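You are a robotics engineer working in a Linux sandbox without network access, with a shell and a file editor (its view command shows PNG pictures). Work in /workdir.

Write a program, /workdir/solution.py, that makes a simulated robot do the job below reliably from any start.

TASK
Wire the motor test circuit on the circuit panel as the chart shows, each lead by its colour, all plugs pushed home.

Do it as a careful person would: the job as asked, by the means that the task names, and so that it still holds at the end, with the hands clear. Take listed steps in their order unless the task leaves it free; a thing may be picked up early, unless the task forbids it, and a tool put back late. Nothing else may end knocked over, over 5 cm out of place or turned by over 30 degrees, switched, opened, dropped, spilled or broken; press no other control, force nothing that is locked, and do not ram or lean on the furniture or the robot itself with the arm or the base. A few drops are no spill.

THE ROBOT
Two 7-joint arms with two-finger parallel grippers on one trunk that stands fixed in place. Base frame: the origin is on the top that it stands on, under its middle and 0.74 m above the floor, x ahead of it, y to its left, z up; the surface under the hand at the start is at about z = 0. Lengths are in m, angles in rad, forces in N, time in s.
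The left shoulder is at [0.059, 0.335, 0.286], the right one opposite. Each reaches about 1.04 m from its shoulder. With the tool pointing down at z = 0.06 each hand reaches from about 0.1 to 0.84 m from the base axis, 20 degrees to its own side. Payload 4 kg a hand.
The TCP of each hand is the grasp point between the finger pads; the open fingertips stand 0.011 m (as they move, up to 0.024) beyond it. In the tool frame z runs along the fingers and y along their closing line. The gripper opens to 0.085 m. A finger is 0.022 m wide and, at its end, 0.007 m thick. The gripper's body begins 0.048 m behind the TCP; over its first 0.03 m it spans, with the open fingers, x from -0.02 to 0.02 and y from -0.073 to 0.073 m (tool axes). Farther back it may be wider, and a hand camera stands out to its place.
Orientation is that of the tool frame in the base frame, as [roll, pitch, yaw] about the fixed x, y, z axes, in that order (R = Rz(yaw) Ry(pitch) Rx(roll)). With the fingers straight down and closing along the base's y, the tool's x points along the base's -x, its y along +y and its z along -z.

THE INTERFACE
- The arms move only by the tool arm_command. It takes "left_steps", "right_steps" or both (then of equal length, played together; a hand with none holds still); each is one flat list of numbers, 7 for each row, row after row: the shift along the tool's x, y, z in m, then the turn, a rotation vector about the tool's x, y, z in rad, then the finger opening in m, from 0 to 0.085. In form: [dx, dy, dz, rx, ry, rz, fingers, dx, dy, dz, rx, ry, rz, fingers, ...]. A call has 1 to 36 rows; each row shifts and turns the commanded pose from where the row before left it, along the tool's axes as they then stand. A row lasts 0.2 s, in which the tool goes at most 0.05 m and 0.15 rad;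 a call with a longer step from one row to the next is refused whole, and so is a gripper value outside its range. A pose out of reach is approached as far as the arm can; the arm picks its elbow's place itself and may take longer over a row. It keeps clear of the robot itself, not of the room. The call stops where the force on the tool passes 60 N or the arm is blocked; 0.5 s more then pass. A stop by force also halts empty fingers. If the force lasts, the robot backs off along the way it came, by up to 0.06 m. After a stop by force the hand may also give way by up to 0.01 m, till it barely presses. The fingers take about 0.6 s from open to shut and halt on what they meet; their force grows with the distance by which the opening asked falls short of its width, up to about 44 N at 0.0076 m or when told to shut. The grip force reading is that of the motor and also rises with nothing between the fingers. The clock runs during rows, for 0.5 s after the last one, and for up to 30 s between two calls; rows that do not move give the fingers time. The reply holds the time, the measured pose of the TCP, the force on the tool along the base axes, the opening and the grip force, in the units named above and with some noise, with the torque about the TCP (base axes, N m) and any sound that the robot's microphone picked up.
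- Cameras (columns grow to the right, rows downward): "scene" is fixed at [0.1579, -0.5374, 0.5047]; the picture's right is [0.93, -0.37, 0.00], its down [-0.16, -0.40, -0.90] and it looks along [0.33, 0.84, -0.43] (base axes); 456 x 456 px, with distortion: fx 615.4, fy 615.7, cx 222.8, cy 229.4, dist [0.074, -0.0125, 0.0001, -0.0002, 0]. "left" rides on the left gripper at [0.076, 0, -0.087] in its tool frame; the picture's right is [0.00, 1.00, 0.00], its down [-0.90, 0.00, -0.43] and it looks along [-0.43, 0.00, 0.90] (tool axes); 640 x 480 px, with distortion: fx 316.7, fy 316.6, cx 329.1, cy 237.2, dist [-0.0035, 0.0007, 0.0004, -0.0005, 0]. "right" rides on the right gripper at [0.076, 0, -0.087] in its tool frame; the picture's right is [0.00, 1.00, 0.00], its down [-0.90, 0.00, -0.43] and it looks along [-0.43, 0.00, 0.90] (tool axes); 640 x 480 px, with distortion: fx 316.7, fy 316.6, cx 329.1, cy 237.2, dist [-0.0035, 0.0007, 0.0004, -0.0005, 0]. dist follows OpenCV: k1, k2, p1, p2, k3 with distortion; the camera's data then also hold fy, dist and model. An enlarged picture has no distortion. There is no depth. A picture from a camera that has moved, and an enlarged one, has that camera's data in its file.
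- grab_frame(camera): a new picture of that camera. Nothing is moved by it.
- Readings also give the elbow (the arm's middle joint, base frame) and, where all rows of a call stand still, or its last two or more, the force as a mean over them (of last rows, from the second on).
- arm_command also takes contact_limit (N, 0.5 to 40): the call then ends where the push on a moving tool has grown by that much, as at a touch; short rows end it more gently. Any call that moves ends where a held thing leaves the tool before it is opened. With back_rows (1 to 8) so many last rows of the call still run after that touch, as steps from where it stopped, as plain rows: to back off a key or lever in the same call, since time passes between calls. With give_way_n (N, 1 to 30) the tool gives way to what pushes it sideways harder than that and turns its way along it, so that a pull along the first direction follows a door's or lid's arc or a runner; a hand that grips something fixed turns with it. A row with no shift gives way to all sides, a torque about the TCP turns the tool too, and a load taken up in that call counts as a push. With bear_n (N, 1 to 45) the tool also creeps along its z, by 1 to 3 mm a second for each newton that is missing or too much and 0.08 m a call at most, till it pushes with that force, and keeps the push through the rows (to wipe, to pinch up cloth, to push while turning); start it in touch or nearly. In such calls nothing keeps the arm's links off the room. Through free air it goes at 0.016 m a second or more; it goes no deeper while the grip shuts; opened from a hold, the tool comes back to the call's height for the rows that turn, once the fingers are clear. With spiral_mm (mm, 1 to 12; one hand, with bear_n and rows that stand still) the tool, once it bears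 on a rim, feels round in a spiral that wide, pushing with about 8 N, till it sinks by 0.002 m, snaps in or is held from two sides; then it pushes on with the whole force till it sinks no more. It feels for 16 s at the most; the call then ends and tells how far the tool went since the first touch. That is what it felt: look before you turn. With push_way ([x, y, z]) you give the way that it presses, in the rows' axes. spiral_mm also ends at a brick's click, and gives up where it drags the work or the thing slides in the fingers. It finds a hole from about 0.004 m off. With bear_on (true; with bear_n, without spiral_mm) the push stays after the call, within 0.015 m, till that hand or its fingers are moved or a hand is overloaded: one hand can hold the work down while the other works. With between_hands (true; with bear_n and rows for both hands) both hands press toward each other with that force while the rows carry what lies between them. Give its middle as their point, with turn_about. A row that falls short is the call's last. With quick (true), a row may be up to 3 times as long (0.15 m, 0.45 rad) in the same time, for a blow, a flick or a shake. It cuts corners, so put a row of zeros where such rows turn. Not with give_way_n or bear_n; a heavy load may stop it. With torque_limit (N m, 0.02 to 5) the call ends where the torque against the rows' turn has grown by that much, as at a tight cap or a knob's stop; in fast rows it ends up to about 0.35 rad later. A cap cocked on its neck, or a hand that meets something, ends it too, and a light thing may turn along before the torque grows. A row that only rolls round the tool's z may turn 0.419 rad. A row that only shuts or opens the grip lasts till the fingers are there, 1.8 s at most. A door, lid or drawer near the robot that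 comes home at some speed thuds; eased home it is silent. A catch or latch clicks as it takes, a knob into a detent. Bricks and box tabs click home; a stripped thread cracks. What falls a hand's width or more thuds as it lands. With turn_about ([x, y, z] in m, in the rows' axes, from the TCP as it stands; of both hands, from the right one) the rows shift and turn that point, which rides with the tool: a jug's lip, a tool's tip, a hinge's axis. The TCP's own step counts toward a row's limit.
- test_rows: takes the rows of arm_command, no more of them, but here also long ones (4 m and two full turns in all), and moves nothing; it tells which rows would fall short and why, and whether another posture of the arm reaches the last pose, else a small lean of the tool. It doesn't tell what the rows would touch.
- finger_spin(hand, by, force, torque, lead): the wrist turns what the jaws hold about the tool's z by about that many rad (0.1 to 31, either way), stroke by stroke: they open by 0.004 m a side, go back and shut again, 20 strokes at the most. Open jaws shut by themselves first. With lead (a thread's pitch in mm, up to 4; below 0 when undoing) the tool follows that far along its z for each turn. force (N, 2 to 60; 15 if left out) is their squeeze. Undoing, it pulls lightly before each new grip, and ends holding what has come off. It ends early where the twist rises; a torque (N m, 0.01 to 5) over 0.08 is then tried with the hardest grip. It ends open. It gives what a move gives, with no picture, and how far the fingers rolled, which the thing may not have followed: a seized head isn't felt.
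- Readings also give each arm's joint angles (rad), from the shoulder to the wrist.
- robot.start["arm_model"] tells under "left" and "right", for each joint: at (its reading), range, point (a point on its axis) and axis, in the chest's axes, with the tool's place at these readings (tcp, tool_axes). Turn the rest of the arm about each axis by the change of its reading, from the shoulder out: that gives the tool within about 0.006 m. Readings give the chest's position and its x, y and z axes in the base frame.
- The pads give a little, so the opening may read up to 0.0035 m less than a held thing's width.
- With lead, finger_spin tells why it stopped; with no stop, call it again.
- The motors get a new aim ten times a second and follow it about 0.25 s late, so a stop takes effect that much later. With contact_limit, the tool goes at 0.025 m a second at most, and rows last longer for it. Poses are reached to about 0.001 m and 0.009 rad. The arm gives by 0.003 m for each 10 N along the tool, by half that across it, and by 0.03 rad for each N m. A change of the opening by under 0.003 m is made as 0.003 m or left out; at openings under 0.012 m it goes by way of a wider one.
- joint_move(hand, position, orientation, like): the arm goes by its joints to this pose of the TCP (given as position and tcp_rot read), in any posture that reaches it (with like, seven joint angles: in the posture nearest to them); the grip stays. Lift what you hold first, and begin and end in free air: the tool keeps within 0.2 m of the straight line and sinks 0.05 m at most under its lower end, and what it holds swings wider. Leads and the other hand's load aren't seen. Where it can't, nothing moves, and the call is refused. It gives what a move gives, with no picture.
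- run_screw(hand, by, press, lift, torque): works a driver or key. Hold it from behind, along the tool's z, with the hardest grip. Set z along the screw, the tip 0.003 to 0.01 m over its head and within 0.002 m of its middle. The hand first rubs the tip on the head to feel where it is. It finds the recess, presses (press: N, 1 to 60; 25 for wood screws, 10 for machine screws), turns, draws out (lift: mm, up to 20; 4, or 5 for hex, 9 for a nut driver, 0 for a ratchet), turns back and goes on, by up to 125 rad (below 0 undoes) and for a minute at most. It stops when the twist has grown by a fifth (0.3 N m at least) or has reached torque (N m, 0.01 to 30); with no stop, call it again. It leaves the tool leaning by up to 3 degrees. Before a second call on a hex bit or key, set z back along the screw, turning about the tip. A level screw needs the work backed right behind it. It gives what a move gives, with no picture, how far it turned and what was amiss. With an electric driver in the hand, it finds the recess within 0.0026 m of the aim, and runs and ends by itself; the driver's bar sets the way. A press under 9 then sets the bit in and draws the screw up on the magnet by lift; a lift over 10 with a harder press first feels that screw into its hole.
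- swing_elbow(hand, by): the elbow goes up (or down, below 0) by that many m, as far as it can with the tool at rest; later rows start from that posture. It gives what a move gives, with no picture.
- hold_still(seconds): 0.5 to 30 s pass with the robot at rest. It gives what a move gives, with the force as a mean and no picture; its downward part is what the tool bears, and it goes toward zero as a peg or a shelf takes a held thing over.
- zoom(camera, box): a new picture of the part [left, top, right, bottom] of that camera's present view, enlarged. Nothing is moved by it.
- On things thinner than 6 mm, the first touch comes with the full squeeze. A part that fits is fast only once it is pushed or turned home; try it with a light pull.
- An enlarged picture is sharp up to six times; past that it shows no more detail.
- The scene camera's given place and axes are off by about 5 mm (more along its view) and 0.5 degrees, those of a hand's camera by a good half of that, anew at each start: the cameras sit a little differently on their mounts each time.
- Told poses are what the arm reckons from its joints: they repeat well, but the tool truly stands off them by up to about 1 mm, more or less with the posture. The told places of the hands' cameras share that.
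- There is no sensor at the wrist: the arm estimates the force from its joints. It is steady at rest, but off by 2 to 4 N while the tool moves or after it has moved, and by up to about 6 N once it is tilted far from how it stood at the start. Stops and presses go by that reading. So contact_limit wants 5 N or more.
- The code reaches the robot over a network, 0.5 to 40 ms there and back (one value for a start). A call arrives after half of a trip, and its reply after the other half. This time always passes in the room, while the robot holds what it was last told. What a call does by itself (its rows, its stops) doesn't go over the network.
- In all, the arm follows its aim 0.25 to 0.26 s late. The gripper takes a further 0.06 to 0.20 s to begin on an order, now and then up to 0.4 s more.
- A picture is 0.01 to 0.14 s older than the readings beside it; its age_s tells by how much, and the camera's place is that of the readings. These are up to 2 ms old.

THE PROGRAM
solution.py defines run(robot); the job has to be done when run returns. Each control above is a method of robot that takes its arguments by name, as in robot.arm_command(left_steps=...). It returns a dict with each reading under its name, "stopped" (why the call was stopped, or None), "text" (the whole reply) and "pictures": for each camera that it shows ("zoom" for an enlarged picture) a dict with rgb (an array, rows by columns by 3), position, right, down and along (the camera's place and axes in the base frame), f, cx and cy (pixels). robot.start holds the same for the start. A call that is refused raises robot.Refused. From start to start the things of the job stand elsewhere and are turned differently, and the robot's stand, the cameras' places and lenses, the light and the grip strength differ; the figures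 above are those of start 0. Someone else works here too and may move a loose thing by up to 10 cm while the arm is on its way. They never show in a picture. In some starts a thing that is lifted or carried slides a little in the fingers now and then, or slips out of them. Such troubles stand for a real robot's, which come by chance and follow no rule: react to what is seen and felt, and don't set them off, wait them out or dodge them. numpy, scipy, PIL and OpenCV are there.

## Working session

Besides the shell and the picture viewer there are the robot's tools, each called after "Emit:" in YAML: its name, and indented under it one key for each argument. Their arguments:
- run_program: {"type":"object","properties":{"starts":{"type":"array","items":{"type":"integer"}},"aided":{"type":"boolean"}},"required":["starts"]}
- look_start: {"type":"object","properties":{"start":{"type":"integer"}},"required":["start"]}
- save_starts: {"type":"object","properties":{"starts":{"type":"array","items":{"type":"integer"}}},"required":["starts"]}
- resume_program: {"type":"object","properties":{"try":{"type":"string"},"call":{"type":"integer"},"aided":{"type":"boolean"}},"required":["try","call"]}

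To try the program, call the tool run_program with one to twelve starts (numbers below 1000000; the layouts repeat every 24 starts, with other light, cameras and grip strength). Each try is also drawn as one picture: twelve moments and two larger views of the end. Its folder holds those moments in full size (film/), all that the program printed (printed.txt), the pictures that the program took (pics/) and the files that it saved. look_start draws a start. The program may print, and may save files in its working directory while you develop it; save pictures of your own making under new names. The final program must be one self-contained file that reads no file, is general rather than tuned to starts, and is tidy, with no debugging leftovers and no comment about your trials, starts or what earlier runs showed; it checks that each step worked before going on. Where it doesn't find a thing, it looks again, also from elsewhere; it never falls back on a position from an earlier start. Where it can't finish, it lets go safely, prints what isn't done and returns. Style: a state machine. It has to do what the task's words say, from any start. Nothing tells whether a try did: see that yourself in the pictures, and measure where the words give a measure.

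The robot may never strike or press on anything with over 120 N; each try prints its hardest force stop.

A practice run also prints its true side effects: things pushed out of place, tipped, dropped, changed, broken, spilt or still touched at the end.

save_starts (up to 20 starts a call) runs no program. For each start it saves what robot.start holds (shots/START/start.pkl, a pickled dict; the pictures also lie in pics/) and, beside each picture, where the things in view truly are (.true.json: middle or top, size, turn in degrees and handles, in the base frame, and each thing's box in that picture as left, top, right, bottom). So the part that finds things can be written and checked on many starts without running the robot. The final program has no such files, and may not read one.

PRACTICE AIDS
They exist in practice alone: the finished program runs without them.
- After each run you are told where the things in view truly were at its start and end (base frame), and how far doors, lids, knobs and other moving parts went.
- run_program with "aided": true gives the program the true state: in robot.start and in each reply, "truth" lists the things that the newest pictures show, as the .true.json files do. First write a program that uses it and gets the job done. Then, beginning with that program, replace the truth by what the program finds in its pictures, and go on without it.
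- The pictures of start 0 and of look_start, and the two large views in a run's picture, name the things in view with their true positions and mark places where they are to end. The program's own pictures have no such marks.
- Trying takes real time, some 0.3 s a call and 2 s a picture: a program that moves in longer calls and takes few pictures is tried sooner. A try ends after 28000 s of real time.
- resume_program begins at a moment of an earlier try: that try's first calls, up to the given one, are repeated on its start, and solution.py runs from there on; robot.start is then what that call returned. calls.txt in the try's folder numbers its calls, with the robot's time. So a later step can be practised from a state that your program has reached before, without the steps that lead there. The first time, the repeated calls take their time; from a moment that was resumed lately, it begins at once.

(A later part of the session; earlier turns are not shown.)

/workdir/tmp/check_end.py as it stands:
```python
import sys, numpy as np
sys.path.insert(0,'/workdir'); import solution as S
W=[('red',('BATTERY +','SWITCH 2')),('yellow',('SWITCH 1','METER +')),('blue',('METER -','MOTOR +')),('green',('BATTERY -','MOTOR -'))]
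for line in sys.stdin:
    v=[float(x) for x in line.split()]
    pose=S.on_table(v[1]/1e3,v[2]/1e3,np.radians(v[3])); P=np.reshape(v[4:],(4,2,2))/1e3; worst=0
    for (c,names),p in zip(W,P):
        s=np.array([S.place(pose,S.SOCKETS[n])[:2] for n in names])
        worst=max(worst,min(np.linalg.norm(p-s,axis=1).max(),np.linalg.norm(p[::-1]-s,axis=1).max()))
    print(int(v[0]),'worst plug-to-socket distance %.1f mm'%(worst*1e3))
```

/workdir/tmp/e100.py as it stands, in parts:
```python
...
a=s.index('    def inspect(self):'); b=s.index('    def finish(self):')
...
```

Emit:
run_program:
  starts: [360,361,362,363,364,365,366,367,368,369,370,371]

```text
start 360: the program ran to its end; ended at 751 s after 464 calls; force stops 0; side effects: none; picture: runs/056_start360/film.png
truly, at the start (base frame, m): red patch lead middle [0.373, 0.61, 0.002]; red plug middle [0.269, 0.573, 0.006], turned -62.0 degrees; red plug middle [0.285, 0.543, 0.006], turned -62.0 degrees; yellow patch lead middle [0.402, 0.413, 0.002]; yellow plug middle [0.31, 0.442, 0.006], turned -122.0 degrees; yellow plug middle [0.291, 0.414, 0.006], turned -122.0 degrees; blue patch lead middle [0.555, 0.382, 0.002]; blue plug middle [0.446, 0.398, 0.006], turned -90.0 degrees; blue plug middle [0.446, 0.364, 0.006], turned -90.0 degrees; green patch lead middle [0.561, 0.294, 0.002]; green plug middle [0.458, 0.329, 0.006], turned -103.0 degrees; green plug middle [0.45, 0.296, 0.006], turned -103.0 degrees; wiring chart middle [0.597, 0.049, 0.133], turned -92.0 degrees; circuit panel middle [0.293, 0.138, 0.028], turned -86.0 degrees
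truly, at the end (base frame, m): red patch lead middle [0.317, 0.214, 0.072]; red plug middle [0.325, 0.124, 0.05], turned -75.0 degrees; red plug middle [0.317, 0.243, 0.05], turned -73.0 degrees; yellow patch lead middle [0.27, 0.201, 0.07]; yellow plug middle [0.231, 0.151, 0.05], turned 169.0 degrees; yellow plug middle [0.323, 0.157, 0.05], turned -44.0 degrees; blue patch lead middle [0.195, 0.062, 0.055]; blue plug middle [0.237, 0.065, 0.05], turned 120.0 degrees; blue plug middle [0.233, 0.117, 0.05], turned 45.0 degrees; green patch lead middle [0.306, 0.109, 0.106]; green plug middle [0.239, 0.031, 0.05], turned -68.0 degrees; green plug middle [0.319, 0.209, 0.05], turned -131.0 degrees; circuit panel middle [0.293, 0.138, 0.028], turned -86.0 degrees; wiring chart middle [0.597, 0.049, 0.133], turned -92.0 degrees; teal t-shirt middle [0.332, -0.457, 0.044], its own corners (two of the hem, then the upper outer ends) [[0.324, -0.363, 0.004], [0.352, -0.468, 0.002], [0.204, -0.376, 0.012], [0.392, -0.388, 0.001]], the middle of its top edge [0.3, -0.568, 0.004], 12% lying open
chart: red BATTERY + to SWITCH 2; yellow SWITCH 1 to METER +; green BATTERY - to MOTOR -; blue METER - to MOTOR +
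blue plug is in METER -
blue plug is in MOTOR +
yellow plug is in SWITCH 1
yellow plug is in METER +
red plug is in BATTERY +
red plug is in SWITCH 2
green plug is in BATTERY -
green plug is in MOTOR -
done: all plugs are home

start 361: the program ran to its end; ended at 983 s after 598 calls; force stops 0; side effects: none; picture: runs/056_start361/film.png
truly, at the start (base frame, m): red patch lead middle [0.351, 0.553, 0.002]; red plug middle [0.243, 0.531, 0.006], turned -70.0 degrees; red plug middle [0.254, 0.499, 0.006], turned -70.0 degrees; yellow patch lead middle [0.379, 0.636, 0.002]; yellow plug middle [0.27, 0.618, 0.006], turned -72.0 degrees; yellow plug middle [0.28, 0.586, 0.006], turned -72.0 degrees; blue patch lead middle [0.555, 0.51, 0.002]; blue plug middle [0.445, 0.505, 0.006], turned -79.0 degrees; blue plug middle [0.452, 0.472, 0.006], turned -79.0 degrees; green patch lead middle [0.34, 0.399, 0.002]; green plug middle [0.23, 0.388, 0.006], turned -76.0 degrees; green plug middle [0.238, 0.355, 0.006], turned -76.0 degrees; wiring chart middle [0.555, 0.129, 0.133], turned -88.0 degrees; circuit panel middle [0.258, 0.176, 0.028], turned -87.0 degrees
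truly, at the end (base frame, m): red patch lead middle [0.286, 0.207, 0.064]; red plug middle [0.29, 0.161, 0.05], turned -60.0 degrees; red plug middle [0.283, 0.28, 0.05], turned -45.0 degrees; yellow patch lead middle [0.273, 0.204, 0.073]; yellow plug middle [0.196, 0.189, 0.05], turned -165.0 degrees; yellow plug middle [0.288, 0.195, 0.05], turned 39.0 degrees; blue patch lead middle [0.199, 0.111, 0.07]; blue plug middle [0.201, 0.103, 0.05], turned 1.0 degrees; blue plug middle [0.198, 0.155, 0.05], turned 13.0 degrees; green patch lead middle [0.238, 0.131, 0.075]; green plug middle [0.204, 0.069, 0.05], turned 145.0 degrees; green plug middle [0.285, 0.246, 0.05], turned 63.0 degrees; circuit panel middle [0.258, 0.176, 0.028], turned -86.0 degrees; teal t-shirt middle [0.282, -0.407, 0.044], its own corners (two of the hem, then the upper outer ends) [[0.274, -0.313, 0.004], [0.302, -0.417, 0.002], [0.154, -0.326, 0.012], [0.342, -0.338, 0.001]], the middle of its top edge [0.25, -0.518, 0.004], 12% lying open; wiring chart middle [0.555, 0.129, 0.133], turned -88.0 degrees; calculator middle [0.57, -0.33, 0.01], turned -82.0 degrees
chart: red BATTERY + to SWITCH 2; yellow SWITCH 1 to METER +; green BATTERY - to MOTOR -; blue METER - to MOTOR +
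red plug is in BATTERY +
red plug is in SWITCH 2
blue plug is in METER -
blue plug is in MOTOR +
yellow plug is in SWITCH 1
hand_over: the yellow plug is not offered well
yellow plug is in METER +
green plug is in BATTERY -
green plug is in MOTOR -
done: all plugs are home

start 362: the program ran to its end; ended at 834 s after 538 calls; force stops 0; side effects: none; picture: runs/056_start362/film.png
truly, at the start (base frame, m): red patch lead middle [0.414, 0.503, 0.002]; red plug middle [0.312, 0.507, 0.006], turned -78.0 degrees; red plug middle [0.302, 0.472, 0.006], turned -78.0 degrees; yellow patch lead middle [0.509, 0.5, 0.004]; yellow plug middle [0.408, 0.535, 0.006], turned -99.0 degrees; yellow plug middle [0.397, 0.508, 0.006], turned -99.0 degrees; blue patch lead middle [0.401, 0.423, 0.002]; blue plug middle [0.291, 0.425, 0.006], turned -84.0 degrees; blue plug middle [0.294, 0.392, 0.006], turned -84.0 degrees; green patch lead middle [0.527, 0.351, 0.002]; green plug middle [0.426, 0.396, 0.006], turned -105.0 degrees; green plug middle [0.417, 0.363, 0.006], turned -105.0 degrees; wiring chart middle [0.598, 0.074, 0.133], turned -93.0 degrees; circuit panel middle [0.318, 0.178, 0.028], turned -90.0 degrees
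truly, at the end (base frame, m): red patch lead middle [0.34, 0.2, 0.063]; red plug middle [0.347, 0.157, 0.05], turned -51.0 degrees; red plug middle [0.348, 0.277, 0.05], turned -50.0 degrees; yellow patch lead middle [0.326, 0.23, 0.074]; yellow plug middle [0.255, 0.192, 0.05], turned -74.0 degrees; yellow plug middle [0.347, 0.191, 0.053], turned -55.0 degrees; blue patch lead middle [0.194, 0.134, 0.097]; blue plug middle [0.254, 0.106, 0.05], turned -44.0 degrees; blue plug middle [0.255, 0.158, 0.05], turned 46.0 degrees; green patch lead middle [0.322, 0.148, 0.124]; green plug middle [0.254, 0.072, 0.05], turned -83.0 degrees; green plug middle [0.348, 0.243, 0.05], turned -76.0 degrees; circuit panel middle [0.316, 0.174, 0.028], turned -91.0 degrees; teal t-shirt middle [0.332, -0.457, 0.044], its own corners (two of the hem, then the upper outer ends) [[0.324, -0.363, 0.004], [0.352, -0.468, 0.002], [0.204, -0.376, 0.012], [0.392, -0.388, 0.001]], the middle of its top edge [0.3, -0.568, 0.004], 12% lying open; wiring chart middle [0.598, 0.074, 0.133], turned -93.0 degrees
chart: red BATTERY + to SWITCH 2; yellow SWITCH 1 to METER +; green BATTERY - to MOTOR -; blue METER - to MOTOR +
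blue plug is in METER -
blue plug is in MOTOR +
red plug is in BATTERY +
red plug is in SWITCH 2
yellow plug is in SWITCH 1
yellow plug is in METER +
green plug is in BATTERY -
green plug is in MOTOR -
done: all plugs are home

start 363: the program ran to its end; ended at 668 s after 424 calls; force stops 0; side effects: none; picture: runs/056_start363/film.png
truly, at the start (base frame, m): red patch lead middle [0.449, 0.609, 0.002]; red plug middle [0.342, 0.639, 0.006], turned -97.0 degrees; red plug middle [0.338, 0.606, 0.006], turned -97.0 degrees; yellow patch lead middle [0.377, 0.489, 0.002]; yellow plug middle [0.276, 0.534, 0.006], turned -105.0 degrees; yellow plug middle [0.268, 0.502, 0.006], turned -105.0 degrees; blue patch lead middle [0.409, 0.405, 0.002]; blue plug middle [0.307, 0.441, 0.006], turned -107.0 degrees; blue plug middle [0.297, 0.408, 0.006], turned -107.0 degrees; green patch lead middle [0.546, 0.402, 0.002]; green plug middle [0.443, 0.361, 0.006], turned -60.0 degrees; green plug middle [0.46, 0.332, 0.006], turned -60.0 degrees; circuit panel middle [0.327, 0.144, 0.028], turned -100.0 degrees; wiring chart middle [0.608, 0.099, 0.133], turned -92.0 degrees
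truly, at the end (base frame, m): red patch lead middle [0.415, 0.174, 0.116]; red plug middle [0.355, 0.122, 0.05], turned -163.0 degrees; red plug middle [0.375, 0.24, 0.05], turned -95.0 degrees; yellow patch lead middle [0.347, 0.221, 0.086]; yellow plug middle [0.27, 0.172, 0.05], turned -51.0 degrees; yellow plug middle [0.361, 0.156, 0.05], turned -48.0 degrees; blue patch lead middle [0.199, 0.114, 0.092]; blue plug middle [0.255, 0.087, 0.05], turned -22.0 degrees; blue plug middle [0.264, 0.138, 0.05], turned 35.0 degrees; green patch lead middle [0.333, 0.12, 0.076]; green plug middle [0.249, 0.053, 0.05], turned 138.0 degrees; green plug middle [0.369, 0.207, 0.05], turned -89.0 degrees; circuit panel middle [0.327, 0.144, 0.028], turned -100.0 degrees; teal t-shirt middle [0.332, -0.457, 0.044], its own corners (two of the hem, then the upper outer ends) [[0.324, -0.363, 0.004], [0.352, -0.468, 0.002], [0.204, -0.376, 0.012], [0.392, -0.388, 0.001]], the middle of its top edge [0.3, -0.568, 0.004], 12% lying open; wiring chart middle [0.608, 0.099, 0.133], turned -92.0 degrees
chart: red BATTERY + to SWITCH 2; yellow SWITCH 1 to METER +; green BATTERY - to MOTOR -; blue METER - to MOTOR +
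blue plug is in METER -
blue plug is in MOTOR +
yellow plug is in SWITCH 1
yellow plug is in METER +
red plug is in BATTERY +
red plug is in SWITCH 2
green plug is in BATTERY -
green plug is in MOTOR -
done: all plugs are home

start 364: the program ran to its end; ended at 1151 s after 653 calls; force stops 0; side effects: none; picture: runs/056_start364/film.png
truly, at the start (base frame, m): red patch lead middle [0.413, 0.403, 0.002]; red plug middle [0.31, 0.363, 0.006], turned -57.0 degrees; red plug middle [0.328, 0.334, 0.006], turned -57.0 degrees; yellow patch lead middle [0.528, 0.278, 0.002]; yellow plug middle [0.418, 0.267, 0.006], turned -75.0 degrees; yellow plug middle [0.427, 0.234, 0.006], turned -75.0 degrees; blue patch lead middle [0.362, 0.137, 0.002]; blue plug middle [0.256, 0.148, 0.006], turned -96.0 degrees; blue plug middle [0.252, 0.114, 0.006], turned -96.0 degrees; green patch lead middle [0.537, 0.065, 0.002]; green plug middle [0.445, 0.127, 0.006], turned -116.0 degrees; green plug middle [0.431, 0.097, 0.006], turned -116.0 degrees; circuit panel middle [0.274, -0.093, 0.028], turned -101.0 degrees; wiring chart middle [0.542, -0.226, 0.133], turned -94.0 degrees
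truly, at the end (base frame, m): red patch lead middle [0.289, -0.053, 0.067]; red plug middle [0.322, 0.002, 0.05], turned 65.0 degrees; red plug middle [0.3, -0.116, 0.05], turned -179.0 degrees; yellow patch lead middle [0.263, -0.131, 0.068]; yellow plug middle [0.216, -0.066, 0.05], turned 132.0 degrees; yellow plug middle [0.307, -0.083, 0.05], turned -117.0 degrees; blue patch lead middle [0.221, -0.101, 0.076]; blue plug middle [0.201, -0.151, 0.05], turned -77.0 degrees; blue plug middle [0.21, -0.1, 0.05], turned 143.0 degrees; green patch lead middle [0.282, -0.113, 0.083]; green plug middle [0.194, -0.184, 0.05], turned -30.0 degrees; green plug middle [0.316, -0.032, 0.05], turned -81.0 degrees; circuit panel middle [0.273, -0.094, 0.028], turned -100.0 degrees; teal t-shirt middle [0.283, -0.707, 0.044], its own corners (two of the hem, then the upper outer ends) [[0.274, -0.613, 0.004], [0.302, -0.717, 0.002], [0.154, -0.626, 0.012], [0.342, -0.638, 0.001]], the middle of its top edge [0.25, -0.817, 0.004], 12% lying open; wiring chart middle [0.542, -0.226, 0.133], turned -94.0 degrees; calculator middle [0.57, -0.63, 0.01], turned -82.0 degrees
chart: red BATTERY + to SWITCH 2; yellow SWITCH 1 to METER +; green BATTERY - to MOTOR -; blue METER - to MOTOR +
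blue plug is in METER -
blue plug is in MOTOR +
yellow plug is in SWITCH 1
yellow plug is in METER +
insert: the red plug did not go into BATTERY +
red plug is in BATTERY +
red plug is in SWITCH 2
green plug is in BATTERY -
insert: the green plug did not go into MOTOR -
green plug is in MOTOR -
done: all plugs are home

start 365: the program ran to its end; ended at 738 s after 432 calls; force stops 0; side effects: none; picture: runs/056_start365/film.png
truly, at the start (base frame, m): red patch lead middle [0.347, 0.249, 0.002]; red plug middle [0.262, 0.319, 0.006], turned -118.0 degrees; red plug middle [0.244, 0.291, 0.006], turned -121.0 degrees; yellow patch lead middle [0.321, 0.143, 0.002]; yellow plug middle [0.212, 0.157, 0.006], turned -88.0 degrees; yellow plug middle [0.212, 0.123, 0.006], turned -88.0 degrees; blue patch lead middle [0.381, 0.28, 0.004]; blue plug middle [0.282, 0.234, 0.006], turned -58.0 degrees; blue plug middle [0.301, 0.202, 0.006], turned -53.0 degrees; green patch lead middle [0.56, 0.101, 0.002]; green plug middle [0.449, 0.106, 0.006], turned -84.0 degrees; green plug middle [0.453, 0.072, 0.006], turned -84.0 degrees; circuit panel middle [0.25, -0.1, 0.028], turned -116.0 degrees; wiring chart middle [0.541, -0.268, 0.133], turned -92.0 degrees
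truly, at the end (base frame, m): red patch lead middle [0.291, -0.102, 0.066]; red plug middle [0.27, -0.128, 0.05], turned -46.0 degrees; red plug middle [0.322, -0.02, 0.05], turned -106.0 degrees; yellow patch lead middle [0.249, -0.035, 0.063]; yellow plug middle [0.202, -0.058, 0.05], turned 121.0 degrees; yellow plug middle [0.285, -0.098, 0.05], turned -96.0 degrees; blue patch lead middle [0.187, -0.115, 0.064]; blue plug middle [0.165, -0.136, 0.05], turned 80.0 degrees; blue plug middle [0.187, -0.089, 0.05], turned 45.0 degrees; green patch lead middle [0.254, -0.115, 0.09]; green plug middle [0.15, -0.166, 0.05], turned -10.0 degrees; green plug middle [0.307, -0.051, 0.05], turned -104.0 degrees; circuit panel middle [0.25, -0.1, 0.028], turned -116.0 degrees; wiring chart middle [0.541, -0.268, 0.133], turned -92.0 degrees
truly, parts that move: brown carton back wall turns from 90 (shut) to 0 (open) degrees: 178 at the start, 178 to 178 on the way, 178 at the end; brown carton left wall turns from 90 (shut) to 0 (open) degrees: 2 at the start, 2 to 2 on the way, 2 at the end; brown carton back bottom flap turns from 90 (shut) to 0 (open) degrees: 0 at the start, 0 to 0 on the way, 0 at the end; brown carton left bottom flap turns from 90 (shut) to 0 (open) degrees: 0 at the start, 0 to 0 on the way, 0 at the end; brown carton right bottom flap turns from 90 (shut) to 0 (open) degrees: -0 at the start, -0 to -0 on the way, -0 at the end
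chart: red BATTERY + to SWITCH 2; yellow SWITCH 1 to METER +; green BATTERY - to MOTOR -; blue METER - to MOTOR +
yellow plug is in SWITCH 1
yellow plug is in METER +
blue plug is in METER -
blue plug is in MOTOR +
red plug is in BATTERY +
red plug is in SWITCH 2
green plug is in BATTERY -
green plug is in MOTOR -
done: all plugs are home

start 366: the program ran to its end; ended at 730 s after 449 calls; force stops 0; side effects: none; picture: runs/056_start366/film.png
truly, at the start (base frame, m): red patch lead middle [0.323, 0.594, 0.002]; red plug middle [0.212, 0.592, 0.006], turned -80.0 degrees; red plug middle [0.218, 0.558, 0.006], turned -80.0 degrees; yellow patch lead middle [0.509, 0.604, 0.002]; yellow plug middle [0.401, 0.578, 0.006], turned -67.0 degrees; yellow plug middle [0.414, 0.547, 0.006], turned -68.0 degrees; blue patch lead middle [0.327, 0.447, 0.002]; blue plug middle [0.232, 0.504, 0.006], turned -113.0 degrees; blue plug middle [0.219, 0.473, 0.006], turned -113.0 degrees; green patch lead middle [0.532, 0.362, 0.002]; green plug middle [0.429, 0.402, 0.006], turned -103.0 degrees; green plug middle [0.421, 0.369, 0.006], turned -103.0 degrees; wiring chart middle [0.544, 0.105, 0.133], turned -91.0 degrees; circuit panel middle [0.267, 0.162, 0.028], turned -115.0 degrees
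truly, at the end (base frame, m): red patch lead middle [0.367, 0.165, 0.089]; red plug middle [0.288, 0.134, 0.05], turned -171.0 degrees; red plug middle [0.34, 0.242, 0.05], turned -100.0 degrees; yellow patch lead middle [0.297, 0.22, 0.075]; yellow plug middle [0.22, 0.204, 0.05], turned 112.0 degrees; yellow plug middle [0.303, 0.164, 0.05], turned -69.0 degrees; blue patch lead middle [0.225, 0.112, 0.072]; blue plug middle [0.183, 0.126, 0.05], turned 44.0 degrees; blue plug middle [0.205, 0.173, 0.05], turned -42.0 degrees; green patch lead middle [0.257, 0.186, 0.092]; green plug middle [0.168, 0.096, 0.05], turned 155.0 degrees; green plug middle [0.325, 0.211, 0.05], turned -42.0 degrees; circuit panel middle [0.267, 0.162, 0.028], turned -115.0 degrees; teal t-shirt middle [0.283, -0.407, 0.044], its own corners (two of the hem, then the upper outer ends) [[0.274, -0.313, 0.004], [0.302, -0.417, 0.002], [0.154, -0.326, 0.012], [0.342, -0.338, 0.001]], the middle of its top edge [0.25, -0.517, 0.004], 12% lying open; wiring chart middle [0.544, 0.105, 0.133], turned -91.0 degrees
chart: red BATTERY + to SWITCH 2; yellow SWITCH 1 to METER +; green BATTERY - to MOTOR -; blue METER - to MOTOR +
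blue plug is in METER -
blue plug is in MOTOR +
red plug is in BATTERY +
red plug is in SWITCH 2
yellow plug is in SWITCH 1
yellow plug is in METER +
green plug is in BATTERY -
green plug is in MOTOR -
done: all plugs are home

start 367: the program ran to its end; ended at 1063 s after 628 calls; force stops 0; side effects: none; picture: runs/056_start367/film.png
truly, at the start (base frame, m): red patch lead middle [0.362, 0.492, 0.005]; red plug middle [0.252, 0.489, 0.006], turned -79.0 degrees; red plug middle [0.259, 0.456, 0.006], turned -79.0 degrees; yellow patch lead middle [0.5, 0.539, 0.002]; yellow plug middle [0.391, 0.523, 0.006], turned -72.0 degrees; yellow plug middle [0.401, 0.49, 0.006], turned -72.0 degrees; blue patch lead middle [0.609, 0.419, 0.002]; blue plug middle [0.501, 0.442, 0.006], turned -93.0 degrees; blue plug middle [0.499, 0.408, 0.006], turned -93.0 degrees; green patch lead middle [0.36, 0.382, 0.002]; green plug middle [0.249, 0.389, 0.006], turned -85.0 degrees; wiring chart middle [0.59, 0.02, 0.133], turned -83.0 degrees; circuit panel middle [0.311, 0.161, 0.028], turned -78.0 degrees
truly, at the end (base frame, m): red patch lead middle [0.333, 0.19, 0.064]; red plug middle [0.345, 0.151, 0.05], turned 127.0 degrees; red plug middle [0.32, 0.268, 0.05], turned -48.0 degrees; yellow patch lead middle [0.323, 0.191, 0.076]; yellow plug middle [0.248, 0.165, 0.05], turned 29.0 degrees; yellow plug middle [0.338, 0.184, 0.05], turned -94.0 degrees; blue patch lead middle [0.275, 0.115, 0.071]; blue plug middle [0.266, 0.081, 0.05], turned -42.0 degrees; blue plug middle [0.255, 0.132, 0.05], turned 89.0 degrees; green patch lead middle [0.311, 0.13, 0.07]; green plug middle [0.273, 0.048, 0.05], turned 63.0 degrees; green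 plug middle [0.327, 0.235, 0.05], turned 69.0 degrees; circuit panel middle [0.311, 0.161, 0.028], turned -78.0 degrees; teal t-shirt middle [0.332, -0.457, 0.044], its own corners (two of the hem, then the upper outer ends) [[0.324, -0.363, 0.004], [0.352, -0.468, 0.002], [0.204, -0.376, 0.012], [0.392, -0.388, 0.001]], the middle of its top edge [0.3, -0.568, 0.004], 12% lying open; wiring chart middle [0.59, 0.02, 0.133], turned -83.0 degrees
chart: red BATTERY + to SWITCH 2; yellow SWITCH 1 to METER +; green BATTERY - to MOTOR -; blue METER - to MOTOR +
red plug is in BATTERY +
red plug is in SWITCH 2
blue plug is in METER -
blue plug is in MOTOR +
yellow plug is in SWITCH 1
yellow plug is in METER +
green plug is in BATTERY -
green plug is in MOTOR -
yellow plug is in SWITCH 1
done: all plugs are home

start 368: the program ran to its end; ended at 698 s after 454 calls; force stops 0; side effects: none; picture: runs/056_start368/film.png
truly, at the start (base frame, m): red patch lead middle [0.514, 0.585, 0.002]; red plug middle [0.412, 0.626, 0.006], turned -103.0 degrees; red plug middle [0.404, 0.593, 0.006], turned -103.0 degrees; yellow patch lead middle [0.439, 0.468, 0.004]; yellow plug middle [0.356, 0.544, 0.006], turned -124.0 degrees; yellow plug middle [0.341, 0.515, 0.006], turned -126.0 degrees; blue patch lead middle [0.448, 0.509, 0.003]; blue plug middle [0.353, 0.458, 0.006], turned -50.0 degrees; blue plug middle [0.369, 0.429, 0.006], turned -53.0 degrees; green patch lead middle [0.365, 0.343, 0.002]; green plug middle [0.273, 0.406, 0.006], turned -116.0 degrees; green plug middle [0.258, 0.375, 0.006], turned -116.0 degrees; circuit panel middle [0.298, 0.164, 0.028], turned -100.0 degrees; wiring chart middle [0.607, 0.049, 0.133],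 turned -91.0 degrees
truly, at the end (base frame, m): red patch lead middle [0.386, 0.186, 0.107]; red plug middle [0.322, 0.134, 0.05], turned -163.0 degrees; red plug middle [0.343, 0.252, 0.05], turned -80.0 degrees; yellow patch lead middle [0.308, 0.233, 0.072]; yellow plug middle [0.237, 0.183, 0.05], turned -58.0 degrees; yellow plug middle [0.328, 0.168, 0.05], turned -56.0 degrees; blue patch lead middle [0.173, 0.141, 0.08]; blue plug middle [0.223, 0.099, 0.05], turned -72.0 degrees; blue plug middle [0.231, 0.15, 0.05], turned 5.0 degrees; green patch lead middle [0.257, 0.16, 0.111]; green plug middle [0.217, 0.065, 0.05], turned -179.0 degrees; green plug middle [0.337, 0.219, 0.05], turned -44.0 degrees; circuit panel middle [0.294, 0.156, 0.028], turned -100.0 degrees; wiring chart middle [0.607, 0.049, 0.133], turned -91.0 degrees
chart: red BATTERY + to SWITCH 2; yellow SWITCH 1 to METER +; green BATTERY - to MOTOR -; blue METER - to MOTOR +
blue plug is in METER -
blue plug is in MOTOR +
yellow plug is in SWITCH 1
yellow plug is in METER +
insert: the plug sticks in BATTERY +
red plug is in BATTERY +
red plug is in SWITCH 2
green plug is in BATTERY -
green plug is in MOTOR -
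done: all plugs are home

start 369: the program ran to its end; ended at 918 s after 554 calls; force stops 0; side effects: none; picture: runs/056_start369/film.png
truly, at the start (base frame, m): red patch lead middle [0.387, 0.564, 0.007]; red plug middle [0.304, 0.635, 0.006], turned -121.0 degrees; red plug middle [0.286, 0.606, 0.006], turned -121.0 degrees; yellow patch lead middle [0.517, 0.645, 0.002]; yellow plug middle [0.408, 0.625, 0.006], turned -71.0 degrees; yellow plug middle [0.419, 0.593, 0.006], turned -71.0 degrees; blue patch lead middle [0.551, 0.529, 0.002]; blue plug middle [0.441, 0.545, 0.006], turned -90.0 degrees; blue plug middle [0.442, 0.511, 0.006], turned -90.0 degrees; green patch lead middle [0.388, 0.445, 0.002]; green plug middle [0.288, 0.492, 0.006], turned -106.0 degrees; green plug middle [0.278, 0.459, 0.006], turned -106.0 degrees; wiring chart middle [0.595, 0.142, 0.133], turned -86.0 degrees; circuit panel middle [0.287, 0.231, 0.028], turned -79.0 degrees
truly, at the end (base frame, m): red patch lead middle [0.328, 0.262, 0.07]; red plug middle [0.321, 0.22, 0.05], turned -17.0 degrees; red plug middle [0.297, 0.338, 0.05], turned -58.0 degrees; yellow patch lead middle [0.264, 0.303, 0.074]; yellow plug middle [0.224, 0.235, 0.05], turned -83.0 degrees; yellow plug middle [0.314, 0.253, 0.05], turned -40.0 degrees; blue patch lead middle [0.268, 0.19, 0.075]; blue plug middle [0.241, 0.151, 0.05], turned 149.0 degrees; blue plug middle [0.23, 0.202, 0.05], turned 156.0 degrees; green patch lead middle [0.281, 0.183, 0.073]; green plug middle [0.248, 0.117, 0.05], turned 12.0 degrees; green plug middle [0.304, 0.304, 0.05], turned -30.0 degrees; circuit panel middle [0.287, 0.231, 0.028], turned -79.0 degrees; wiring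 chart middle [0.595, 0.142, 0.133], turned -86.0 degrees
chart: red BATTERY + to SWITCH 2; yellow SWITCH 1 to METER +; green BATTERY - to MOTOR -; blue METER - to MOTOR +
red plug is in BATTERY +
red plug is in SWITCH 2
blue plug is in METER -
blue plug is in METER -
blue plug is in MOTOR +
yellow plug is in SWITCH 1
yellow plug is in METER +
green plug is in BATTERY -
green plug is in MOTOR -
done: all plugs are home

start 370: the program ran to its end; ended at 948 s after 502 calls; force stops 0; side effects: none; picture: runs/056_start370/film.png
truly, at the start (base frame, m): red patch lead middle [0.308, 0.304, 0.002]; red plug middle [0.207, 0.26, 0.006], turned -58.0 degrees; red plug middle [0.225, 0.231, 0.006], turned -58.0 degrees; yellow patch lead middle [0.532, 0.288, 0.002]; yellow plug middle [0.426, 0.258, 0.006], turned -66.0 degrees; yellow plug middle [0.44, 0.227, 0.006], turned -66.0 degrees; blue patch lead middle [0.399, 0.187, 0.002]; blue plug middle [0.307, 0.247, 0.006], turned -115.0 degrees; blue plug middle [0.293, 0.216, 0.006], turned -115.0 degrees; green patch lead middle [0.492, 0.083, 0.002]; green plug middle [0.396, 0.138, 0.006], turned -111.0 degrees; green plug middle [0.384, 0.106, 0.006], turned -111.0 degrees; wiring chart middle [0.549, -0.173, 0.133], turned -90.0 degrees; circuit panel middle [0.238, -0.117, 0.028], turned -91.0 degrees
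truly, at the end (base frame, m): red patch lead middle [0.24, -0.048, 0.062]; red plug middle [0.269, -0.134, 0.05], turned -59.0 degrees; red plug middle [0.27, -0.014, 0.05], turned -71.0 degrees; yellow patch lead middle [0.193, -0.077, 0.069]; yellow plug middle [0.177, -0.099, 0.05], turned -31.0 degrees; yellow plug middle [0.269, -0.1, 0.05], turned 12.0 degrees; blue patch lead middle [0.155, -0.198, 0.072]; blue plug middle [0.176, -0.185, 0.05], turned 14.0 degrees; blue plug middle [0.177, -0.133, 0.05], turned 77.0 degrees; green patch lead middle [0.238, -0.155, 0.08]; green plug middle [0.176, -0.219, 0.05], turned 91.0 degrees; green plug middle [0.269, -0.048, 0.05], turned -69.0 degrees; circuit panel middle [0.238, -0.117, 0.028], turned -91.0 degrees
chart: red BATTERY + to SWITCH 2; yellow SWITCH 1 to METER +; green BATTERY - to MOTOR -; blue METER - to MOTOR +
red plug is in BATTERY +
red plug is in SWITCH 2
blue plug is in METER -
blue plug is in MOTOR +
yellow plug is in SWITCH 1
yellow plug is in METER +
green plug is in BATTERY -
insert: the green plug did not go into MOTOR -
green plug is in MOTOR -
done: all plugs are home

start 371: the program ran to its end; ended at 793 s after 437 calls; force stops 0; side effects: none; picture: runs/056_start371/film.png
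truly, at the start (base frame, m): red patch lead middle [0.345, 0.35, 0.002]; red plug middle [0.237, 0.331, 0.006], turned -71.0 degrees; red plug middle [0.247, 0.299, 0.006], turned -72.0 degrees; yellow patch lead middle [0.466, 0.297, 0.002]; yellow plug middle [0.358, 0.276, 0.006], turned -70.0 degrees; yellow plug middle [0.369, 0.244, 0.006], turned -70.0 degrees; blue patch lead middle [0.357, 0.207, 0.002]; blue plug middle [0.247, 0.195, 0.006], turned -75.0 degrees; blue plug middle [0.256, 0.162, 0.006], turned -75.0 degrees; green patch lead middle [0.438, 0.13, 0.002]; green plug middle [0.328, 0.141, 0.006], turned -87.0 degrees; green plug middle [0.33, 0.107, 0.006], turned -87.0 degrees; circuit panel middle [0.225, -0.079, 0.028], turned -103.0 degrees; wiring chart middle [0.542, -0.206, 0.133], turned -91.0 degrees
truly, at the end (base frame, m): red patch lead middle [0.304, -0.062, 0.067]; red plug middle [0.277, 0.014, 0.05], turned -92.0 degrees; red plug middle [0.251, -0.102, 0.05], turned -97.0 degrees; yellow patch lead middle [0.225, -0.015, 0.07]; yellow plug middle [0.169, -0.049, 0.05], turned 122.0 degrees; yellow plug middle [0.259, -0.069, 0.05], turned -27.0 degrees; blue patch lead middle [0.166, -0.063, 0.069]; blue plug middle [0.15, -0.133, 0.05], turned -92.0 degrees; blue plug middle [0.162, -0.083, 0.05], turned 66.0 degrees; green patch lead middle [0.2, -0.103, 0.068]; green plug middle [0.143, -0.167, 0.05], turned -4.0 degrees; green plug middle [0.27, -0.019, 0.05], turned -91.0 degrees; circuit panel middle [0.225, -0.079, 0.028], turned -103.0 degrees; wiring chart middle [0.542, -0.206, 0.133], turned -91.0 degrees
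chart: red BATTERY + to SWITCH 2; yellow SWITCH 1 to METER +; green BATTERY - to MOTOR -; blue METER - to MOTOR +
blue plug is in METER -
blue plug is in MOTOR +
yellow plug is in SWITCH 1
yellow plug is in METER +
green plug is in BATTERY -
green plug is in MOTOR -
red plug is in BATTERY +
red plug is in SWITCH 2
done: all plugs are home
```

```bash
cd /workdir; export OMP_NUM_THREADS=1 OPENBLAS_NUM_THREADS=1; python tmp/check_end.py <<'E'
360 293 138 -86 325 124 317 243 231 151 323 157 237 65 233 117 239 31 319 209
361 258 176 -86 290 161 283 280 196 189 288 195 201 103 198 155 204 69 285 246
362 316 174 -91 347 157 348 277 255 192 347 191 254 106 255 158 254 72 348 243
363 327 144 -100 355 122 375 240 270 172 361 156 255 87 264 138 249 53 369 207
364 273 -94 -100 322 2 300 -116 216 -66 307 -83 201 -151 210 -100 194 -184 316 -32
365 250 -100 -116 270 -128 322 -20 202 -58 285 -98 165 -136 187 -89 150 -166 307 -51
366 267 162 -115 288 134 340 242 220 204 303 164 183 126 205 173 168 96 325 211
367 311 161 -78 345 151 320 268 248 165 338 184 266 81 255 132 273 48 327 235
368 294 156 -100 322 134 343 252 237 183 328 168 223 99 231 150 217 65 337 219
369 287 231 -79 321 220 297 338 224 235 314 253 241 151 230 202 248 117 304 304
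370 238 -117 -91 269 -134 270 -14 177 -99 269 -100 176 -185 177 -133 176 -219 269 -48
371 225 -79 -103 277 14 251 -102 169 -49 259 -69 150 -133 162 -83 143 -167 270 -19
E
cat tmp/us.py; tail -75 runs/056_start362/calls.txt | tr '\n' ';'; ls runs/056_start362/pics | tail -8
```

```text
360 worst plug-to-socket distance 0.8 mm
361 worst plug-to-socket distance 1.6 mm
362 worst plug-to-socket distance 0.9 mm
363 worst plug-to-socket distance 0.8 mm
364 worst plug-to-socket distance 1.4 mm
365 worst plug-to-socket distance 1.4 mm
366 worst plug-to-socket distance 1.7 mm
367 worst plug-to-socket distance 0.6 mm
368 worst plug-to-socket distance 1.2 mm
369 worst plug-to-socket distance 1.7 mm
370 worst plug-to-socket distance 1.3 mm
371 worst plug-to-socket distance 1.5 mm
# sheet of an unaided run's pictures: us.py cols scale RUN:START t0 t1
import sys,glob,os,json,cv2,numpy as np
cols,scale,r,t0,t1=int(sys.argv[1]),float(sys.argv[2]),sys.argv[3],float(sys.argv[4]),float(sys.argv[5])
d=glob.glob('/workdir/runs/%s_start%s'%tuple(r.split(':')))[0]
calls=[l.split() for l in open(d+'/calls.txt')]
zs=[(int(c[0]),float(c[1])) for c in calls if c[3]=='zoom']
pics=sorted(glob.glob(d+'/pics/*_zoom.png'),key=lambda f:int(os.path.basename(f).split('_')[0]))
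ims=[]
for (n,t),f in zip(zs,pics):
    if t0<=t<=t1:
        j=json.load(open(f[:-4]+'.json')); im=cv2.resize(cv2.imread(f),(640,480))
        cv2.putText(im,'#%d %.0fs'%(n,t),(4,34),0,1.2,(255,0,255),3); ims.append(cv2.resize(im,None,fx=scale,fy=scale,interpolation=cv2.INTER_AREA))
        print(n,t,np.round(j['position'],2),round(j['f']))
while len(ims)%cols: ims.append(np.zeros_like(ims[0]))
cv2.imwrite('/workdir/tmp/a.png',np.vstack([np.hstack(ims[i:i+cols]) for i in range(0,len(ims),cols)]))
464 741.6 s zoom;465 743.2 s arm_command;466 745.5 s arm_command;467 746.4 s arm_command;468 747.9 s arm_command;469 750.4 s arm_command;470 753.4 s arm_command;471 754.7 s arm_command;472 754.7 s zoom;473 754.8 s zoom;474 754.9 s zoom;475 758.5 s arm_command;476 758.5 s zoom;477 761.9 s arm_command;478 763.6 s arm_command;479 764.9 s arm_command;480 767.7 s arm_command;481 769.2 s arm_command;482 771.5 s arm_command;483 774.1 s arm_command;484 774.1 s zoom;485 774.1 s zoom;486 775.7 s arm_command;487 777.4 s arm_command;488 779.0 s arm_command;489 780.0 s arm_command;490 781.8 s arm_command;491 787.2 s arm_command;492 787.2 s zoom;493 790.4 s arm_command;494 790.4 s zoom;495 790.4 s zoom;496 792.2 s arm_command;497 793.1 s arm_command;498 794.8 s arm_command;499 795.9 s arm_command;500 796.8 s arm_command;501 798.7 s arm_command;502 798.7 s zoom;503 798.7 s zoom;504 801.3 s arm_command;505 803.4 s arm_command;506 805.5 s arm_command;507 808.4 s arm_command;508 810.5 s arm_command;509 810.5 s zoom;510 810.5 s zoom;511 812.1 s arm_command;512 814.4 s arm_command;513 815.3 s arm_command;514 816.8 s arm_command;515 820.6 s arm_command;516 823.8 s arm_command;517 823.8 s zoom;518 823.9 s zoom;519 824.0 s zoom;520 824.0 s zoom;521 824.1 s zoom;522 824.2 s zoom;523 824.3 s zoom;524 824.3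 s zoom;525 824.4 s zoom;526 828.2 s arm_command;527 831.4 s arm_command;528 831.4 s zoom;529 831.5 s zoom;530 831.6 s zoom;531 831.6 s zoom;532 831.7 s zoom;533 831.8 s zoom;534 831.9 s zoom;535 831.9 s zoom;536 832.0 s zoom;537 833.0 s arm_command;538 833.9 s arm_command;584_zoom.json
584_zoom.png
585_zoom.json
585_zoom.png
586_zoom.json
586_zoom.png
587_zoom.json
587_zoom.png
```

```bash
cd /workdir; export OMP_NUM_THREADS=1; python tmp/us.py 6 0.42 056:362 823 833 | tr '\n' ';'
```

```text
517 823.8 [0.14 0.06 0.25] 628;518 823.9 [0.14 0.06 0.25] 1781;519 824.0 [0.14 0.06 0.25] 1664;520 824.0 [0.14 0.06 0.25] 1890;521 824.1 [0.14 0.06 0.25] 1897;522 824.2 [0.14 0.06 0.25] 1898;523 824.3 [0.14 0.06 0.25] 1870;524 824.3 [0.14 0.06 0.25] 1892;525 824.4 [0.14 0.06 0.25] 1574;528 831.4 [0.23 0.33 0.28] 673;529 831.5 [0.23 0.33 0.28] 1892;530 831.6 [0.23 0.33 0.28] 1892;531 831.6 [0.23 0.33 0.28] 1889;532 831.7 [0.23 0.33 0.28] 1898;533 831.8 [0.23 0.33 0.28] 1898;534 831.9 [0.23 0.33 0.28] 1890;535 831.9 [0.23 0.33 0.28] 1890;536 832.0 [0.23 0.33 0.28] 1890;
```

View /workdir/tmp/a.png

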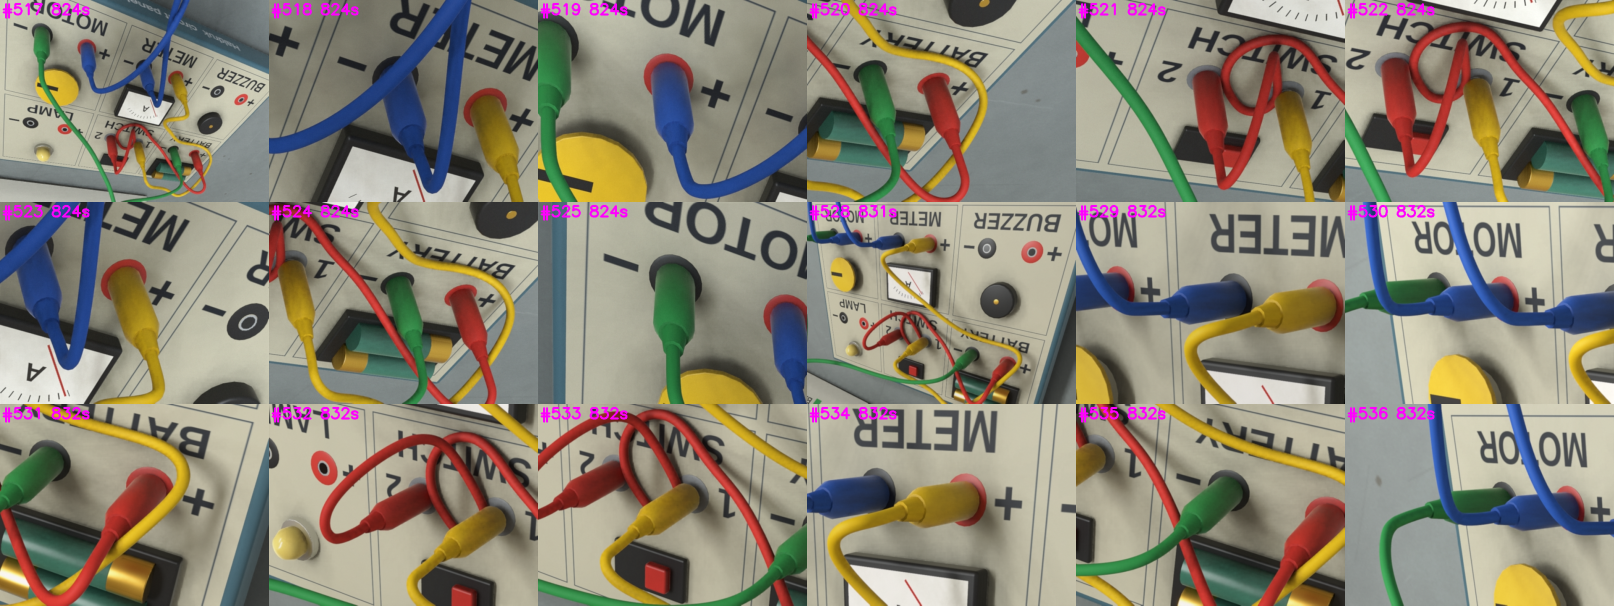

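```bash
cd /workdir; export OMP_NUM_THREADS=1 OPENBLAS_NUM_THREADS=1; cat tmp/up.py; sed -n '/^def standing_height/,/^def edge_strength/p' src/d_plugs.py; sed -n '/^class View/,/^def /p' src/c_vision.py | head -90; python - <<'P'
import glob,os,cv2,numpy as np
d='runs/056_start362'
calls=[l.split() for l in open(d+'/calls.txt')]
zs=[int(c[0]) for c in calls if c[3]=='zoom']
pics=sorted(glob.glob(d+'/pics/*_zoom.png'),key=lambda f:int(os.path.basename(f).split('_')[0]))
m=dict(zip(zs,pics))
cv2.imwrite('tmp/a.png',np.hstack([cv2.imread(m[n]) for n in (522,533)]))
P
```

```text
# panel pose in each wide picture of an unaided run: up.py RUN:START t0 t1
exec(open('/workdir/tmp/lib.py').read())
def upics(r):
    d=rundir(r); calls=[l.split() for l in open(d+'/calls.txt')]
    zs=[(int(c[0]),float(c[1])) for c in calls if c[3]=='zoom']
    pics=sorted(glob.glob(d+'/pics/*_zoom.png'),key=lambda f:int(os.path.basename(f).split('_')[0]))
    return [(n,t,f) for (n,t),f in zip(zs,pics)]
def uview(f):
    j=json.load(open(f[:-4]+'.json')); j['rgb']=cv2.imread(f)[...,::-1]
    pose=frame(j['position'],j['along'],np.array(j['right'])); return View(j,pose@inverse(CAMERA),CAMERA,[])
if __name__=='__main__':
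  for n,t,f in upics(sys.argv[1]):
    if float(sys.argv[2])<=t<=float(sys.argv[3]):
        v=uview(f)
        if v.focus>1100: continue
        p=search_panel(v)
        if p is not None: print(n,t,(p[:2,3]*1000).round(),round(azimuth(p[:3,0])),'tool',v.tool[:3,3].round(2))
def standing_height(view, colour, socket):
    """How far an upright plug in a socket is from home and how well it matches; NaN if the place is hidden."""
    aside = unit(np.cross(view.eye - socket, UP))
    heights, shifts = grid(np.arange(-0.002, PIN, MM / 2), np.arange(-2, 2.1, 0.5) * MM).reshape(-1, 3).T[:2]
    matcher = Matcher([view], colour, Plug(socket + MM * UP, -UP), MM)
    if not matcher.parts:
        return np.nan, np.nan
    fronts = socket + np.outer(heights, UP) + np.outer(shifts, aside)
    scores = matcher(fronts, np.tile(-UP, (len(fronts), 1)))[0] - 10 * np.abs(heights)
    return heights[scores.argmax()], scores.max()


def edge_strength(view, shade, arcs, outward):
class View(Camera):
    """A picture from the camera that sits at mount on a tool."""

    def __init__(self, picture, tool, mount, screens):
        self.rgb, self.tool = picture["rgb"].astype(np.float32), tool
        super().__init__(tool @ mount, screens, picture["f"], (picture["cx"], picture["cy"]),
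                         self.rgb.shape[1::-1])
        self.whiteness = self.rgb.min(-1)
        self.tints = {}

    def sample(self, image, points):
        """The image's values at rows and columns of points; zero outside the picture."""
        return cv2.remap(image, self.project(points).astype(np.float32), None, cv2.INTER_LINEAR)

    def in_sight(self, depth=0.2):
        """For each pixel, whether it sees as far as this depth, or down to the table."""
        pixels = np.stack(np.meshgrid(*(np.arange(2, n, 5.0) for n in self.size)), -1)
        flat = (pixels - self.middle) / self.focus
        rays = np.concatenate([flat, np.ones_like(flat[..., :1])], -1) @ self.pose[:3, :3].T
        points = self.eye + rays * np.minimum(depth, self.eye[2] / np.maximum(-rays[..., 2:], 0.01))
        return cv2.resize(self.shows(points).astype(np.float32), tuple(self.size))

    def tint(self, colour, blur=1.0, close=False):
        """For each pixel, from 0 to 1, how much it has of a lead's colour.

        In a close view the gloss on a plug shows, so that a paler colour counts in full.
        """
        blur = round(max(blur, 0.4), 1)
        if (colour, close) not in self.tints:
            hue, width, full = COLOURS[colour]
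            smooth = cv2.GaussianBlur(self.rgb, (0, 0), 1.3 if close else 0.7)
            h, s, v = cv2.split(cv2.cvtColor(smooth, cv2.COLOR_RGB2HSV))
            gate = np.exp(-np.square(np.square(((h - hue + 180) % 360 - 180) / width)))
            full *= 0.58 if close else 1
            self.tints[colour, close] = np.clip((s * v / (v + 5) - 0.12) / (full - 0.12), 0, 1) * gate
        if (colour, close, blur) not in self.tints:
            self.tints[colour, close, blur] = cv2.GaussianBlur(self.tints[colour, close], (0, 0), blur)
        return self.tints[colour, close, blur]

    def foreign(self, colour):
        """For each pixel, how much it has of the colours of the other leads."""
        if colour not in self.tints:
            self.tints[colour] = np.max([self.tint(other) for other in COLOURS if other != colour], axis=0)
        return self.tints[colour]


def grid(xs, ys):
```

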